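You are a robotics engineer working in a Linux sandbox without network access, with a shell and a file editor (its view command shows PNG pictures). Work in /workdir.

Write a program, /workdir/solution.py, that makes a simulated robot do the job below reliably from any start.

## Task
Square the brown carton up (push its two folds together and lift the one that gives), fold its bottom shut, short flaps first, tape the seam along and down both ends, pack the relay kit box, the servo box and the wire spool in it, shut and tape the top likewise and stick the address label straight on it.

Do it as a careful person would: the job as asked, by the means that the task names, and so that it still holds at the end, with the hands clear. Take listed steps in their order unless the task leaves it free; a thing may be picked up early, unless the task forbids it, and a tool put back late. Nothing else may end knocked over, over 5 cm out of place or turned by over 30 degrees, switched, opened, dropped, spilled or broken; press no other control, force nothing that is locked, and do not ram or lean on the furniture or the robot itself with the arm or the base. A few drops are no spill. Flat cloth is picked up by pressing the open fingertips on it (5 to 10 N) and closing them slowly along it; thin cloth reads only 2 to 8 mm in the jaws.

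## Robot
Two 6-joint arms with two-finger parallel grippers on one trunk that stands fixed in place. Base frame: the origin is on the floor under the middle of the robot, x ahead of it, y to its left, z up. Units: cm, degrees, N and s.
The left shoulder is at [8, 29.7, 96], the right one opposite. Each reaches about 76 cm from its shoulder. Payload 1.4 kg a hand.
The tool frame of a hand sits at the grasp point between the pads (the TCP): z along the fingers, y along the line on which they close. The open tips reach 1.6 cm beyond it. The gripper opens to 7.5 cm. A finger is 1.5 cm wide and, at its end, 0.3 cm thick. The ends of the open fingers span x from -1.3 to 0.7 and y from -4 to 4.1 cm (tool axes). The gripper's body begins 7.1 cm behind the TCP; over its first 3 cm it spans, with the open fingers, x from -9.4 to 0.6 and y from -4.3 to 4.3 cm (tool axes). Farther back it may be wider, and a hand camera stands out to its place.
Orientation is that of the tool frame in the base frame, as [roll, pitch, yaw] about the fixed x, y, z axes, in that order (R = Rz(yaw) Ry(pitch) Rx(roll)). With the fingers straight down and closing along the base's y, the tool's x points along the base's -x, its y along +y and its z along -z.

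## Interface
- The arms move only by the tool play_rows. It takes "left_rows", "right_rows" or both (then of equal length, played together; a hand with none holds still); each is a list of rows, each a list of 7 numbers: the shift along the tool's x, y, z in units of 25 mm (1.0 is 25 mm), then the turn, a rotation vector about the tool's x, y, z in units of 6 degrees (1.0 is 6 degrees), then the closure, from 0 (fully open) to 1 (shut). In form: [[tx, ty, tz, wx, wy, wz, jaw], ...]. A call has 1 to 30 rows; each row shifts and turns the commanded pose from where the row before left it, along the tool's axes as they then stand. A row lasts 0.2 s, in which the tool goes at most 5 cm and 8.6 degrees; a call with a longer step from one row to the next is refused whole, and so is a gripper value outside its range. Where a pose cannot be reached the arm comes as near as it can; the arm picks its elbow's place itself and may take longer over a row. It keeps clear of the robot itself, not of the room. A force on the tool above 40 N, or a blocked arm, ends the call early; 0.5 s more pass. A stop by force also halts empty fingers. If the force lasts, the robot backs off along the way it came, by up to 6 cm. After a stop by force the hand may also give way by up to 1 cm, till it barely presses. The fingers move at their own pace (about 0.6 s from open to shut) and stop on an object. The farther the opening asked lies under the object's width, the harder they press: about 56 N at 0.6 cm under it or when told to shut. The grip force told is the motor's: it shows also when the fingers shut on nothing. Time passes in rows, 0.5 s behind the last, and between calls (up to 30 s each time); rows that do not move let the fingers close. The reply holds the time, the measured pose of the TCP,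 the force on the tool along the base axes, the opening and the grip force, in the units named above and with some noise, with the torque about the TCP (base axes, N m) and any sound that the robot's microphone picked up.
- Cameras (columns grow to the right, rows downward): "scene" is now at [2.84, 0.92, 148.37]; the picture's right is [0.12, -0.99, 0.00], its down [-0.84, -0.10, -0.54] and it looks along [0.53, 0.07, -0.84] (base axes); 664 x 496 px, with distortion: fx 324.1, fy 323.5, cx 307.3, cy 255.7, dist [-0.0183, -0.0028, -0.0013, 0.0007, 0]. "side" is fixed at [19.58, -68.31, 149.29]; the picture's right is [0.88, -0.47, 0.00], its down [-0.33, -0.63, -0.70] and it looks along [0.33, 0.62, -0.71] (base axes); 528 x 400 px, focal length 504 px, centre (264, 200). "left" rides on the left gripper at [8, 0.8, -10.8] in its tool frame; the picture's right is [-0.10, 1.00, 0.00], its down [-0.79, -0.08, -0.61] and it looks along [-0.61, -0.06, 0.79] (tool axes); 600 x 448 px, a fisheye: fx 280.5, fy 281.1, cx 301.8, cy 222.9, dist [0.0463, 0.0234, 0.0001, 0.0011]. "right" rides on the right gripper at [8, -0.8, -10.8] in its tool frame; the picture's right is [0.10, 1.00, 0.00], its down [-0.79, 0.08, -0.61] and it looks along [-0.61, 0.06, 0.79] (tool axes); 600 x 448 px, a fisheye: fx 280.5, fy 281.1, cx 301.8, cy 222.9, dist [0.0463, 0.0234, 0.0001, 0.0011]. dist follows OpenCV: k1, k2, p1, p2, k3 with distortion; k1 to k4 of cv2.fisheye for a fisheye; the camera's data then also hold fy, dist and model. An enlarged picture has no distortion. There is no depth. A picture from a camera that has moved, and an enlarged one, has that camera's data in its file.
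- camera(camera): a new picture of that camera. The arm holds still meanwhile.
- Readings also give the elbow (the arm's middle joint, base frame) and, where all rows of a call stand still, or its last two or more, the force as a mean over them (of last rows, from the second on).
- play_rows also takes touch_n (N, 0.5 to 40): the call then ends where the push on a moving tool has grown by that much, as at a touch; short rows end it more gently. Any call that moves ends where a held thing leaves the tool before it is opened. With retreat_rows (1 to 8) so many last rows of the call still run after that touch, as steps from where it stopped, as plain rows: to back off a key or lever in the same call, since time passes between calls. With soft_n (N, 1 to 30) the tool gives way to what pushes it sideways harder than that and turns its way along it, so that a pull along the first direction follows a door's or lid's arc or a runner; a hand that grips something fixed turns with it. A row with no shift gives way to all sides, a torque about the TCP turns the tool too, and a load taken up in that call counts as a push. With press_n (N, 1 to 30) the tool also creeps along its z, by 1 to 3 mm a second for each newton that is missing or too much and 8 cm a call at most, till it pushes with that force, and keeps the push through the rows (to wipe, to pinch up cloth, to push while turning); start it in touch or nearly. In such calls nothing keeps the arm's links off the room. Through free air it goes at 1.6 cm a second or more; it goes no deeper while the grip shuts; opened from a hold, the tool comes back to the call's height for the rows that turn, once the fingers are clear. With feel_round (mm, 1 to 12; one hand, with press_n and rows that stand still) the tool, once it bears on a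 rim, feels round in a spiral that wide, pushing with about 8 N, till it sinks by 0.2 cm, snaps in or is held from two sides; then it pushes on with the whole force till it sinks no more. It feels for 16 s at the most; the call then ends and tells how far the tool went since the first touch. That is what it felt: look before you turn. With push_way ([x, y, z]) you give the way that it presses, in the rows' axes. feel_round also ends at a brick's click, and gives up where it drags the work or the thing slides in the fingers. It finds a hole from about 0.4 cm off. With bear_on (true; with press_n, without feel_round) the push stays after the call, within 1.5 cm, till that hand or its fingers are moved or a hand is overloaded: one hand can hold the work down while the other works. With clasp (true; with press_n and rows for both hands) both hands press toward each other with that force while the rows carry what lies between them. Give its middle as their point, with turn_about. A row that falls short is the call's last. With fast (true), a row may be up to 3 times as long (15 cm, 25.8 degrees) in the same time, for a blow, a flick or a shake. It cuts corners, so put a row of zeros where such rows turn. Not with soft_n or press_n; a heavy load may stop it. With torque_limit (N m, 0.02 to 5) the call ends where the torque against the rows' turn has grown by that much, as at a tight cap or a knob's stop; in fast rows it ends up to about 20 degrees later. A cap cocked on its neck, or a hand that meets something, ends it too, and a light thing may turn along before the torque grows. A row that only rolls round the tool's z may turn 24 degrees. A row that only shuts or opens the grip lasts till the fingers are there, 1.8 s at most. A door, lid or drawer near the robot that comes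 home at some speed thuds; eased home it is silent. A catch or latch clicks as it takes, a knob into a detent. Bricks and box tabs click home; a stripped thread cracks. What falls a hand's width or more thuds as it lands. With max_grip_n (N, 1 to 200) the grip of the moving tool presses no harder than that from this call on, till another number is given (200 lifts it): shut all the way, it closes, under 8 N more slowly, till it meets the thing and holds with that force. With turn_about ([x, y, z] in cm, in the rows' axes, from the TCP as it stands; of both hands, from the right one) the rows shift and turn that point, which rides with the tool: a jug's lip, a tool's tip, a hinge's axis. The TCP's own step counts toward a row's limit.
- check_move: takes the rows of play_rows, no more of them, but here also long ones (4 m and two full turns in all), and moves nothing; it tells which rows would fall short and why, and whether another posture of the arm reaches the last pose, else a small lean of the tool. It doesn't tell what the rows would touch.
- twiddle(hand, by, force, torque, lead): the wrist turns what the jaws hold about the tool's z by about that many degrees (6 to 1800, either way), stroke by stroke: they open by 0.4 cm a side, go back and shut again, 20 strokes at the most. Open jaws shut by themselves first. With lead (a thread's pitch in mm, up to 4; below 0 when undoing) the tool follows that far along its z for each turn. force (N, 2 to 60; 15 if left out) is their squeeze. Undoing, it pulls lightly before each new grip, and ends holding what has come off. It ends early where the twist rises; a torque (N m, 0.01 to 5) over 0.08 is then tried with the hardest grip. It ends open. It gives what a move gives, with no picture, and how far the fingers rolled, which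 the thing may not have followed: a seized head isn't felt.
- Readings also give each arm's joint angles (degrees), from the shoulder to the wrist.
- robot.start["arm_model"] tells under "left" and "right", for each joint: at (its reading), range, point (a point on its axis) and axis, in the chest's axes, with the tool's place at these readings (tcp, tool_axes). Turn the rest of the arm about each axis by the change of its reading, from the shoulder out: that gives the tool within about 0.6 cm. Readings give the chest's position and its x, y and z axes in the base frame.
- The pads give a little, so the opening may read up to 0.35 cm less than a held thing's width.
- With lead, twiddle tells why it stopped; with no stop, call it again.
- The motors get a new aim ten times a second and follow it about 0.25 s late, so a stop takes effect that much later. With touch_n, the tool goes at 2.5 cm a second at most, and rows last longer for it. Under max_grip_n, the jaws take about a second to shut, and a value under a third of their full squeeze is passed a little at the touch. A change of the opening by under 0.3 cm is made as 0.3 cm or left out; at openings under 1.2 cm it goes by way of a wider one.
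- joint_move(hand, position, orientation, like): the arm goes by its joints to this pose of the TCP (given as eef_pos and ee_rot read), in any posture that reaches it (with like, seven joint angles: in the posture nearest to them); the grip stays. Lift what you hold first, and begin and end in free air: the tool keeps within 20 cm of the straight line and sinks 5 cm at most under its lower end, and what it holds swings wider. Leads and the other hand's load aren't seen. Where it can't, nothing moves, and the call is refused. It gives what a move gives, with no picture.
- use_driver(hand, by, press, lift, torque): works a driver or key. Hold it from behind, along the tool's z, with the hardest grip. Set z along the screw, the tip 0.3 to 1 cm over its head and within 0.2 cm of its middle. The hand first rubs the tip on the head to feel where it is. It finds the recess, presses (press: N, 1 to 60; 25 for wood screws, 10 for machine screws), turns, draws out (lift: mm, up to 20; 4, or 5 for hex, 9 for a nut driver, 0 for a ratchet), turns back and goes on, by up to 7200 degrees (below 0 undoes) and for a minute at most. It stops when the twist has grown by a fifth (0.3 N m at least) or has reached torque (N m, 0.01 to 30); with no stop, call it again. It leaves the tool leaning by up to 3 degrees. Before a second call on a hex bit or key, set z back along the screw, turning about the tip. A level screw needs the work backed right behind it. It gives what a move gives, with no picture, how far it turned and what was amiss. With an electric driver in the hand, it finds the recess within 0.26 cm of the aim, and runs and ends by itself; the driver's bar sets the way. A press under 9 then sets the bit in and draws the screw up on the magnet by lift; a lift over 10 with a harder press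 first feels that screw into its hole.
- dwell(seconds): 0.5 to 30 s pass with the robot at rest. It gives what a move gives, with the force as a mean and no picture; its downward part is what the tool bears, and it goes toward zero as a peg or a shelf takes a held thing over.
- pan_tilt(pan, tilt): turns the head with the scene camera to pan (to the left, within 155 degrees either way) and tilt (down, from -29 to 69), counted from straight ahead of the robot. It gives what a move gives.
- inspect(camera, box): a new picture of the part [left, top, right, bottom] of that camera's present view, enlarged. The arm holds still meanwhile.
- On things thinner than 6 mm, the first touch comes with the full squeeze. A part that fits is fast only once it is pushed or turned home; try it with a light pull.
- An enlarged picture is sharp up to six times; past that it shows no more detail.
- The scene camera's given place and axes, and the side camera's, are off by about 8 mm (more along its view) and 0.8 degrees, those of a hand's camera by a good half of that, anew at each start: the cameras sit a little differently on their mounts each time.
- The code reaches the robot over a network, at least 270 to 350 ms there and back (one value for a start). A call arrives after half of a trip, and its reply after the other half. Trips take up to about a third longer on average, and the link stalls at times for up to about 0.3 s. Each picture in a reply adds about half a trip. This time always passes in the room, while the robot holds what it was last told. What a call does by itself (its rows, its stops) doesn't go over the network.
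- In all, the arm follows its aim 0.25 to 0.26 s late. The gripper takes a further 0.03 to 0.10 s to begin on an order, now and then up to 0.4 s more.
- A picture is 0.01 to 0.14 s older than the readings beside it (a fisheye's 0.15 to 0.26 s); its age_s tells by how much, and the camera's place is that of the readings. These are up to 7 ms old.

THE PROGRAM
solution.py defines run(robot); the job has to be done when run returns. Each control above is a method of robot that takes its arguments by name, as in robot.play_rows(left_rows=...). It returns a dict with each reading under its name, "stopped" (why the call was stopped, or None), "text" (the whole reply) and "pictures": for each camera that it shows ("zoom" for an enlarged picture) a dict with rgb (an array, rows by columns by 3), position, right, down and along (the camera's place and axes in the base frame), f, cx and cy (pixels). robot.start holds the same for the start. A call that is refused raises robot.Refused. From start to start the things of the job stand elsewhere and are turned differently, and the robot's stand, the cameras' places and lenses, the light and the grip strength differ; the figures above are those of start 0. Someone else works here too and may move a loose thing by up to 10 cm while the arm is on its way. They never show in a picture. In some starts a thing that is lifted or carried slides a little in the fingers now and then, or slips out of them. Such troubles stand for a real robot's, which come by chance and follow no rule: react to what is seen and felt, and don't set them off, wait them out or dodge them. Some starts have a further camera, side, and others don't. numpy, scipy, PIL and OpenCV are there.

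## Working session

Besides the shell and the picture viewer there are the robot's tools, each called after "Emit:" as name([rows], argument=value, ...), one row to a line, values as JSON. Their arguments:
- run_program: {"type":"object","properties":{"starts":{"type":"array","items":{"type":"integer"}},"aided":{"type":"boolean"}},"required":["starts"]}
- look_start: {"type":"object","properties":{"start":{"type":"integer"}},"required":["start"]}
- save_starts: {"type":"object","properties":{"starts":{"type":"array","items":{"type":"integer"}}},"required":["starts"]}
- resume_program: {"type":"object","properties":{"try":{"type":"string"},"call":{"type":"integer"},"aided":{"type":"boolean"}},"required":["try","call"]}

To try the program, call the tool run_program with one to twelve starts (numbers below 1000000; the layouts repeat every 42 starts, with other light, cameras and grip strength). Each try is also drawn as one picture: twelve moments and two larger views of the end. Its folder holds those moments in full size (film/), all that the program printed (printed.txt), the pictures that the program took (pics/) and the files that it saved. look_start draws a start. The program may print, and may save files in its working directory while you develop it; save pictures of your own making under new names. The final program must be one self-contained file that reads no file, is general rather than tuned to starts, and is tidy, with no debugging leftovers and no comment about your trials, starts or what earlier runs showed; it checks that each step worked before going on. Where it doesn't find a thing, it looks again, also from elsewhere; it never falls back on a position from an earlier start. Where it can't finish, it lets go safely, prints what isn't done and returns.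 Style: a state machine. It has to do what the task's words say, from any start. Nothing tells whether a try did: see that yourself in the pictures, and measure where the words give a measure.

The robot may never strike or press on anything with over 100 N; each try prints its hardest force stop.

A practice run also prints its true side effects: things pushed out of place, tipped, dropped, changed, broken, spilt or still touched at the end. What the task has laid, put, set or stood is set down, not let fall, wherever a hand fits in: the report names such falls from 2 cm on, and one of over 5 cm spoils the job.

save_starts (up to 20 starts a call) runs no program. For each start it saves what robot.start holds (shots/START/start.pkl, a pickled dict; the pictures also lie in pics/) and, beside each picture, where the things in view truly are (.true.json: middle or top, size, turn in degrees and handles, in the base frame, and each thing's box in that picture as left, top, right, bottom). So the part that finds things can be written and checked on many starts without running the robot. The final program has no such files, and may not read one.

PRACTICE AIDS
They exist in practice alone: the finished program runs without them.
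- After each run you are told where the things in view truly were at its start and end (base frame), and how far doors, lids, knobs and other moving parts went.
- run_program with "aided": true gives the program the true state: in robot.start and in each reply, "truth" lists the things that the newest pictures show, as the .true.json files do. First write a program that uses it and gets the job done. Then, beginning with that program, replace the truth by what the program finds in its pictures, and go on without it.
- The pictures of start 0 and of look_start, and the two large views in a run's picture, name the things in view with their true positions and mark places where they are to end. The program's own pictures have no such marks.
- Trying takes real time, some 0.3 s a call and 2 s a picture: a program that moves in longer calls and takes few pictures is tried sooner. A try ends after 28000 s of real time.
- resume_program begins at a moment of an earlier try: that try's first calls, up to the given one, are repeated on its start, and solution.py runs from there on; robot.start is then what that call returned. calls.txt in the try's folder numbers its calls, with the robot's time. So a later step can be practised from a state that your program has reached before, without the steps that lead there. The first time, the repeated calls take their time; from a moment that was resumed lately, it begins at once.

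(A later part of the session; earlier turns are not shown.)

```bash
cd /workdir && wc -l src/* && ls dev tools
```

```text
   129 src/a_geom.py
   123 src/b_arm.py
   191 src/c_motion.py
   187 src/d_shot.py
    95 src/e_carton.py
   149 src/e_fit.py
   150 src/e_things.py
    73 src/f_calibrate.py
   109 src/g_room.py
   239 src/h_plans.py
   231 src/h_tools.py
    38 src/i_eyes.py
   317 src/j_worker.py
   416 src/k_job.py
    42 src/l_run.py
  2489 total
dev:
__pycache__
coll.py
d.py
ex.py
hands.pkl
harness.py
lay.py
layouts.py
lib0.py
lib1.py
looks.py
mock.py
mock2.py
mock_extra.py
old_room_for.txt
prog.py
scan_clasp.py
scan_over.py
st.py
state
surv.py
t_body.py
t_cal.py
t_close.py
t_crop.py
t_err.py
t_fit.py
t_fit2.py
t_hand.py
t_hand2.py
t_hand3.py
t_near.py
t_pack.py
t_plan1.py
t_plan2.py
t_plan3.py
t_put.py
t_roller.py
t_slot.py
t_slot2.py
t_static.py
t_surv.py
t_survey.py
t_tips.py
x_err.py
x_old.py
x_probe.py
x_sq.py
x_trace.py
x_txt.py

tools:
__pycache__
build.py
cam.py
ed.py
kin.py
kin0.py
mont.py
summ.py
```

```bash
cd /workdir && cat src/a_geom.py src/b_arm.py src/c_motion.py
```

```text
import re
from collections import Counter, namedtuple
from itertools import chain, islice

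import cv2
import numpy as np
from scipy import ndimage, optimize
from scipy.spatial.transform import Rotation

X, Y, Z = np.eye(3)
LEFT, RIGHT = 'left', 'right'
HANDS = (LEFT, RIGHT)
SIGN = {LEFT: 1, RIGHT: -1}
OTHER = {LEFT: RIGHT, RIGHT: LEFT}


class Failed(Exception):
    """A step did not work."""


class Moved(Failed):
    """A thing is no longer where it was seen."""


# ---------------------------------------------------------------- geometry (cm, degrees)

def vec(*values):
    return np.array(values, float)


def unit(v):
    return v / np.maximum(np.linalg.norm(v, axis=-1, keepdims=True), 1e-12)


def cos(a):
    return np.cos(np.radians(a))


def sin(a):
    return np.sin(np.radians(a))


def wrap(a, period=360):
    return (a + period / 2) % period - period / 2


def heading(v):
    return float(np.degrees(np.arctan2(v[1], v[0])))


def turn(rotvec):
    return Rotation.from_rotvec(np.radians(rotvec)).as_matrix()


def rotvec(R):
    return np.degrees(Rotation.from_matrix(R).as_rotvec())


def rot(axis, angle):
    """Rotations about a coordinate axis (0, 1, 2); the angle may be an array."""
    angle = np.asarray(angle, float)
    R = np.zeros(angle.shape + (3, 3))
    i, j = (axis + 1) % 3, (axis + 2) % 3
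    R[..., axis, axis] = 1
    R[..., i, i] = R[..., j, j] = cos(angle)
    R[..., j, i] = sin(angle)
    R[..., i, j] = -sin(angle)
    return R


def rx(angle):
    return rot(0, angle)


def ry(angle):
    return rot(1, angle)


def rz(angle):
    return rot(2, angle)


def grid(*axes):
    """All combinations of the given values, one array for each axis."""
    return [a.ravel().astype(float) for a in np.meshgrid(*axes, indexing='ij')]


def steps_between(a, b, step, angle):
    need = max(np.linalg.norm(b[0] - a[0]) / step, np.linalg.norm(rotvec(a[1].T @ b[1])) / angle)
    return max(1, int(np.ceil(need - 1e-9)))


def between(a, b, count):
    """Poses from just after a up to b."""
    w = rotvec(a[1].T @ b[1])
    return [(a[0] + (b[0] - a[0]) * k / count, a[1] @ turn(w * k / count)) for k in range(1, count + 1)]


class Box:
    """An oriented box; with `corner` its upright edges are rounded."""

    def __init__(self, centre, half, R=np.eye(3), corner=0.0):
        self.centre, self.half, self.R, self.corner = np.array(centre, float), np.array(half, float), R, corner

    def distance(self, points):
        d = np.abs((points - self.centre) @ self.R) - self.half
        flat = np.hypot(np.maximum(d[..., 0] + self.corner, 0), np.maximum(d[..., 1] + self.corner, 0))
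        flat += np.minimum(np.maximum(d[..., 0], d[..., 1]) + self.corner, 0) - self.corner
        return np.hypot(np.maximum(flat, 0), np.maximum(d[..., 2], 0)) + np.minimum(np.maximum(flat, d[..., 2]), 0)


def gap(balls, boxes):
    """Least distance, up to 8 cm, between each set of balls (..., n, 4) and the boxes."""
    least = np.full(balls.shape[:-2], 8.0)
    for box in boxes:
        local = np.abs((balls[..., :3] - box.centre) @ box.R) - box.half
        rough = np.maximum(np.maximum(local[..., 0], local[..., 1]), local[..., 2]) - balls[..., 3]
        near = rough < least[..., None]
        if near.any():
            rough[near] = box.distance(balls[near][:, :3]) - balls[near][:, 3]
            least = np.minimum(least, rough.min(-1))
    return least


def ball_gap(balls, others):
    d = np.linalg.norm(balls[..., :, None, :3] - others[..., None, :, :3], axis=-1)
    return (d - balls[..., :, None, 3] - others[..., None, :, 3]).min((-1, -2))


# ---------------------------------------------------------------- the arms: kinematics and shape

LIMITS = np.array([[-148, 173], [-88, 118], [2, 175], [-88, 88], [2, 178], [-118, 118]], float)
STIFFNESS = vec(280, 280, 280, 13.5, 13.5, 13.5)        # of the joints, N m / rad
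LEVERS = vec(55, 55, 45, 30, 25, 18)                    # cm that the hand sweeps per radian of a joint
TIP = vec(0, 0, 1.6)                                    # the fingertips in the tool frame
DOWN = np.diag([-1.0, 1.0, -1.0])                       # fingers down, hand camera toward the robot
PLATE = Box([0, 0, 81.5], [15.5, 45, 5.3])              # the arms stand on it
BODY = [Box([0, 0, 81.3], [17, 42, 5]), Box([-7, 0, 115], [6, 6, 35], corner=6),
        *[Box([4.5, y, 95], [8.8, 8.8, 9], corner=8.8) for y in (-30, 30)]]
FINGER = np.array([(.4, .15, 1.4, .25), (-.3, .15, 1.4, .25), (.4, .35, 0, .4), (-1.4, .35, 0, .4),
                   (.1, .7, -2, .75), (-1.4, .7, -2, .75), (-2.8, .7, -2, .75), (-.3, 1.2, -4.2, 1.2),
                   (-2.8, 1.2, -4.2, 1.2), (-5.3, 1.2, -4.2, 1.2), (-7.8, 1.4, -5.8, 1.3)])
PALM = np.array([(x, y, -7.5, 1.5) for x in (-8, -5.5, -3, -.4) for y in (-3.1, 0, 3.1)]
                + [(-4.2, 0, z, 2.9) for z in (-10.5, -13.5, -16.6)] + [(-7.7, 0, -9.5, 1.8)]
                + [(x, 0, -12.2, .9) for x in (0, 2, 4, 6)] + [(9, 0, -12, 1.9)])
TIP_BALLS, FINGER_BALLS = 8, 22                         # so many leading balls of a hand are fingertips and fingers
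UP_TO_WRIST = slice(-10)
JOINT_ERRORS = {hand: np.zeros(6) for hand in HANDS}    # true angles less the readings; every run measures them anew


def shoulder_base(hand):
    return vec(6, 30 * SIGN[hand], 96)


def forward(hand, q):
    """Joint points, joint axes, TCP and tool axes for joint angles (..., 6)."""
    q, s = np.asarray(q, float), SIGN[hand]
    a = [q[..., k, None] for k in range(6)]
    out = cos(a[0]) * X - s * sin(a[0]) * Y
    across = np.cross(Z, out)
    base = shoulder_base(hand) + 0 * out
    shoulder = base + 2 * out
    elbow = shoulder + 26.4 * (sin(a[1]) * out + cos(a[1]) * Z)
    fore = a[1] + a[2]
    wrist = elbow + 24.5 * (sin(fore) * out + cos(fore) * Z) + 6 * (sin(fore) * Z - cos(fore) * out)
    pitch = fore + a[3] - 90
    link, up = cos(pitch) * out - sin(pitch) * Z, sin(pitch) * out + cos(pitch) * Z
    hub = wrist + 7.4 * link
    z = sin(a[4]) * link - s * cos(a[4]) * across
    x = -cos(a[5]) * up + s * sin(a[5]) * np.cross(z, up)
    points = np.stack([base, shoulder, elbow, wrist, hub, hub], -2)
    axes = np.stack([-s * Z + 0 * out, across, across, across, s * up, -s * z], -2)
    return points, axes, hub + 16.63 * z + 4.4 * x, np.stack([x, np.cross(z, x), z], -1)


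def inverse(hand, p, R):
    """Joint angles for tool poses, and how many degrees they keep from the joints' ends."""
    s, x, z = SIGN[hand], R[..., 0], R[..., 2]
    hub = p - 4.4 * x - 16.63 * z - shoulder_base(hand)
    radius = np.hypot(hub[..., 0], hub[..., 1])
    out = hub * vec(1, 1, 0) / radius[..., None]
    pitch = np.arctan2(-z[..., 2], (z * out).sum(-1))
    side = np.arcsin(np.clip((z * np.cross(Z, out)).sum(-1), -1, 1))
    r, h = radius - 2 - 7.4 * np.cos(pitch), hub[..., 2] + 7.4 * np.sin(pitch)
    upper, fore = 26.4, np.hypot(24.5, 6)
    bend = np.arccos(np.clip((r * r + h * h - upper ** 2 - fore ** 2) / (2 * upper * fore), -1, cos(16)))
    q2 = np.arctan2(r, h) - np.arctan2(fore * np.sin(bend), upper + fore * np.cos(bend))
    q4 = bend + np.arctan2(6, 24.5)
    x0 = -np.sin(pitch)[..., None] * out - np.cos(pitch)[..., None] * Z
    roll = np.arctan2((x * np.cross(z, x0)).sum(-1), (x * x0).sum(-1))
    q = np.degrees(np.stack([-s * np.arctan2(hub[..., 1], hub[..., 0]), q2, q4,
                             wrap(np.pi / 2 + pitch - q2 - q4, 2 * np.pi), np.pi / 2 + s * side, -s * roll], -1))
    stretch = 8 * (upper + fore - 0.5 - np.hypot(r, h))
    low, high = joint_ends(hand)
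    return q, np.minimum(np.minimum(q - low, high - q).min(-1), stretch)


def joint_ends(hand, margin=0.0):
    return (LIMITS + (margin, -margin)).T + JOINT_ERRORS[hand]


def nearest_pose(hand, q):
    """The tool's pose at joint angles that are kept off their ends."""
    return forward(hand, np.clip(q, *joint_ends(hand, 1)))[2:]


def turned_by(hand, pose, angles):
    """The pose that the tool takes when the joints turn on by some angles."""
    return forward(hand, inverse(hand, *pose)[0] + angles)[2:]


def arm_balls(hand, q, opening=0.0, load=()):
    """Balls (..., n, 4) that cover the hand, what it carries, and the arm."""
    points, axes, p, R = forward(hand, q)
    fingers = np.stack([FINGER, FINGER * vec(1, -1, 1, 1)], 1).reshape(-1, 4)
    local = np.vstack([fingers, PALM, np.reshape(load, (-1, 4))])
    side = np.sign(local[:, 1:2]) * (np.arange(len(local)) < FINGER_BALLS)[:, None] * Y / 2
    shoulder, elbow, wrist, hub = (points[..., k, :] for k in (1, 2, 3, 4))
    across, up = axes[..., 1, :], SIGN[hand] * axes[..., 4, :]
    crook = elbow + 6 * np.cross(unit(wrist - elbow), across)
    links = [(hub + k * up, 3.2) for k in (4, 7)] + [(wrist + k * across, 3.3) for k in (-1.5, 1.5)]
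    links += [((wrist + hub) / 2 + 5 * up, 3.0)]
    links += [(crook + (wrist - crook) * k, 3.7) for k in (0, .2, .4, .6, .8)]
    links += [(shoulder + (elbow - shoulder) * k, 4.3) for k in (.2, .4, .6, .8, 1)]
    centres = np.concatenate([p[..., None, :] + (local[:, :3] + np.multiply.outer(opening, side)) @ np.swapaxes(R, -1, -2),
                              np.stack([c for c, _ in links], -2)], -2)
    radii = np.r_[local[:, 3], [r for _, r in links]]
    return np.concatenate([centres, np.broadcast_to(radii[:, None], centres.shape[:-1] + (1,))], -1)


def body_gap(hand, q, opening):
    """How far a hand keeps from the robot's body, as the controller reckons it from the readings."""
    return gap(arm_balls(hand, q - JOINT_ERRORS[hand], opening)[..., UP_TO_WRIST, :], BODY)


def pressing(hand, pose, force, at=TIP):
    """The pose to command so that the soft joints stand at `pose` while the point `at` pushes with `force`."""
    q = inverse(hand, *pose)[0]
    points, axes, p, R = forward(hand, q)
    torque = np.cross(axes, (p + R @ at - points) / 100) @ np.asarray(force, float)
    return nearest_pose(hand, q + np.degrees(torque / STIFFNESS))


def pointing(yaw, pitch, roll=0):
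    """Tool axes with the fingers toward `yaw`, `pitch` below level; at roll 0 the hand camera is underneath."""
    return rz(yaw) @ ry(np.asarray(pitch) - 90) @ DOWN @ rz(roll)


def tip_at(point, R):
    return point - R @ TIP, R


# ---------------------------------------------------------------- moving the arms

class Arms:
    """Keeps the commanded poses, plans ways round obstacles and plays them as rows.

    Its poses are true ones: the errors of the joints are added to readings and taken from commands."""

    def __init__(self, robot, obstacles):
        self.robot, self.obstacles, self.reply = robot, obstacles, robot.start
        JOINT_ERRORS.update(dict.fromkeys(HANDS, np.zeros(6)))
        self.aim = {hand: self.pose(hand) for hand in HANDS}
        self.jaw = {hand: 0.0 for hand in HANDS}
        self.load = {hand: () for hand in HANDS}
        self.astray = set()                             # hands whose commanded pose is only roughly known
        self.random = np.random.default_rng(0)

    def reading(self, hand):
        R = Rotation.from_euler('xyz', self.reply[hand + '_ee_rot'], degrees=True).as_matrix()
        return np.array(self.reply[hand + '_eef_pos']), R

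    def pose(self, hand):
        return turned_by(hand, self.reading(hand), JOINT_ERRORS[hand])

    def set_errors(self, hand, errors):
        self.aim[hand] = turned_by(hand, self.aim[hand], errors - JOINT_ERRORS[hand])
        JOINT_ERRORS[hand] = errors

    def point(self, hand, local=TIP):
        p, R = self.pose(hand)
        return p + R @ local

    def opening(self, hand):
        return self.reply[hand + '_grip_width']

    def balls(self, hand):
        return arm_balls(hand, inverse(hand, *self.pose(hand))[0], self.opening(hand), self.load[hand])

    def play(self, paths, jaws=None, jaws_over=(0, 0), **options):
        """Plays lists of poses for one or both hands; the jaws change over the given share of them.

        Returns whether every row ran."""
        count = max(len(path) for path in paths.values())
        before, rows = dict(self.jaw), {}
        self.jaw.update(jaws or {})
        for hand, path in paths.items():
            path = list(zip(*nearest_pose(hand, inverse(hand, *map(np.array, zip(*path)))[0])))
            paths[hand] = path = [self.aim[hand]] + path + path[-1:] * (count - len(path))
            jaw = np.interp(np.arange(1, count + 1) / count, np.add(jaws_over, [-1e-6, 0]), [before[hand], self.jaw[hand]])
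            told = list(zip(*turned_by(hand, tuple(map(np.array, zip(*path))), -JOINT_ERRORS[hand])))
            rows[hand] = [[*map(float, a[1].T @ (b[0] - a[0]) / 2.5), *map(float, rotvec(a[1].T @ b[1]) / 6), float(j)]
                          for a, b, j in zip(told, told[1:], jaw)]
            self.aim[hand] = path[-1]
        for first in range(0, count, 30):
            self.reply = self.robot.play_rows(**{h + '_rows': r[first:first + 30] for h, r in rows.items()}, **options)
            if self.reply['stopped'] or 'out of reach' in self.reply['text']:
                halted = HANDS if self.reply['stopped'] else paths
                self.astray.update(halted)
                self.aim.update({hand: self._stop_on(hand, paths.get(hand), first) for hand in halted})
                return False
        return True

    def _stop_on(self, hand, path, first):
        """Where on its path the commanded pose of a hand stands after a call that ended early."""
        short = re.search(r'(\w+) hand out of reach.*?row (\d+).*?short by ([\d.]+) cm', self.reply['text'])
        if short and not self.reply['stopped']:
            a, b = path[first + int(short[2]) - 1:][:2]
            lag = float(short[3]) / max(np.linalg.norm(b[0] - a[0]), 0.1) if short[1] == hand else 0
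            return [a, *between(a, b, 10)][round(10 * max(1 - lag, 0))]
        return self.pose(hand)

    def follow(self, stations, step=2.5, jaws=None, **options):
        """Goes in straight lines through stations, each a dict of poses for the hands that move."""
        last, paths = dict(self.aim), {hand: [] for hand in stations[0]}
        for station in stations:
            count = max(steps_between(last[hand], station[hand], step, 3 * min(step, 2.5)) for hand in paths)
            for hand in paths:
                paths[hand] += between(last[hand], station[hand], count)
            last = station
        return self.play(paths, jaws, **options)

    def line(self, hand, *poses, jaw=None, **options):
        return self.follow([{hand: pose} for pose in poses], jaws=None if jaw is None else {hand: jaw}, **options)

    def shift(self, hand, by, **options):
        return self.line(hand, (self.aim[hand][0] + by, self.aim[hand][1]), **options)

    def grip(self, hands, jaw, **options):
        """Opens or shuts the jaws of hands at rest; returns the narrowest opening."""
        for _ in range(2):
            if self.play({hand: [self.aim[hand]] * 4 for hand in hands}, dict.fromkeys(hands, jaw), **options):
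                break
        return min(self.opening(hand) for hand in hands)

    def wait(self, seconds):
        self.reply = self.robot.dwell(seconds=seconds)

    def resettle(self, hand):
        """Makes the commanded pose of a hand in free air known again."""
        if hand in self.astray:
            p, R = turned_by(hand, self.aim[hand], -JOINT_ERRORS[hand])
            self.reply = self.robot.joint_move(hand=hand, position=p.tolist(), like=np.insert(inverse(hand, p, R)[0], 2, 0).tolist(),
                                               orientation=Rotation.from_matrix(R).as_euler('xyz', degrees=True).tolist())
            self.astray.discard(hand)

    def travel(self, goals, jaw=None, room=2.0):
        """Takes hands to poses by ways that keep clear of everything: together where they can, else one after the other."""
        for _ in range(3):
            paths = {hand: self._path(hand, goal, jaw, room) for hand, goal in goals.items()}
            count = max(len(path) for path in paths.values())
            if len(paths) == 2:
                balls = [arm_balls(hand, np.array([inverse(hand, *pose)[0] for pose in path + path[-1:] * (count - len(path))]),
                                   7.5, self.load[hand])[:, ::2] for hand, path in paths.items()]
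                if ball_gap(*balls).min() < 4:
                    for hand, goal in goals.items():
                        self.travel({hand: goal}, jaw, room)
                    return
            late = 1 - 2 / max(count, 2)
            if self.play(paths, None if jaw is None else dict.fromkeys(goals, jaw), (late, late)):
                return
            room += 1
        raise Failed('an arm is blocked')

    def _path(self, hand, goal, jaw, room):
        opening = self.opening(hand) if jaw is None else max(self.opening(hand), 7.5 * (1 - jaw))
        end, spare = inverse(hand, *goal)
        if spare < 0:
            raise Failed('a pose is out of reach')
        way, path = self._find_way(hand, inverse(hand, *self.aim[hand])[0], end, opening, room), []
        for a, b in zip(way, way[1:]):
            count = max(1, int(np.abs(np.radians(b - a) * LEVERS).max() / 6))
            while True:
                poses = list(zip(*forward(hand, np.linspace(a, b, count + 1))[2:]))
                if all(steps_between(u, v, 4.2, 7.7) == 1 for u, v in zip(poses, poses[1:])):
                    break
                count += 1 + count // 6
            path += poses[1:] + poses[-1:]
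        return path

    def _find_way(self, hand, start, end, opening, room):
        boxes, other = self.obstacles(), self.balls(OTHER[hand])[TIP_BALLS::2] + vec(0, 0, 0, 1)

        def gaps(q):
            balls = arm_balls(hand, q, opening, self.load[hand])
            return np.stack([gap(balls, [box]) for box in boxes + [PLATE]] + [body_gap(hand, q, opening), ball_gap(balls, other)], -1)

        def sweep(a, b):
            return np.linalg.norm(np.radians(b - a) * LEVERS, axis=-1)

        ends = [(q, gaps(q) - 0.3) for q in (start, end)]

        def free(a, b):
            q = np.linspace(a, b, 2 + int(sweep(a, b) / 1.5))
            need = np.minimum(room, np.minimum(*[g + 0.1 * sweep(e, q)[:, None] for e, g in ends]))
            return bool((gaps(q) >= need).all())

        if free(start, end):
            return [start, end]
        trees = [[(start, None)], [(end, None)]]
        for attempt in range(1500):
            tree, opposite = trees[attempt % 2], trees[1 - attempt % 2]
            root = tree[self.random.integers(len(tree))][0]
            target = root + self.random.normal(size=6) * vec(1, 1, 1, 1.5, 1.5, 2) * self.random.uniform(3, 25)
            if attempt < 8:
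                p, R = forward(hand, tree[0][0])[2:]
                target = inverse(hand, p + (4 + 2 * attempt) * (Z if attempt % 4 < 2 else -R[:, 2]), R)[0]
            target = np.clip(target, *joint_ends(hand, 6))
            target[2], target[4] = max(target[2], 30), np.clip(target[4], 15, 165)
            near = min(tree, key=lambda node: sweep(node[0], target))
            if not free(near[0], target):
                continue
            tree.append((target, near))
            meet = min(opposite, key=lambda node: sweep(node[0], target))
            if free(target, meet[0]):
                way = self._branch(tree[-1])[::-1] + self._branch(meet)
                way = way[::-1] if attempt % 2 else way
                short = [0]
                while short[-1] < len(way) - 1:
                    here = short[-1]
                    short.append(next(k for k in range(len(way) - 1, here, -1) if k == here + 1 or free(way[here], way[k])))
                return [way[k] for k in short]
        raise Failed('no free way for the %s arm' % hand)

    @staticmethod
    def _branch(node):
        way = []
        while node:
            way.append(node[0])
            node = node[1]
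        return way
```

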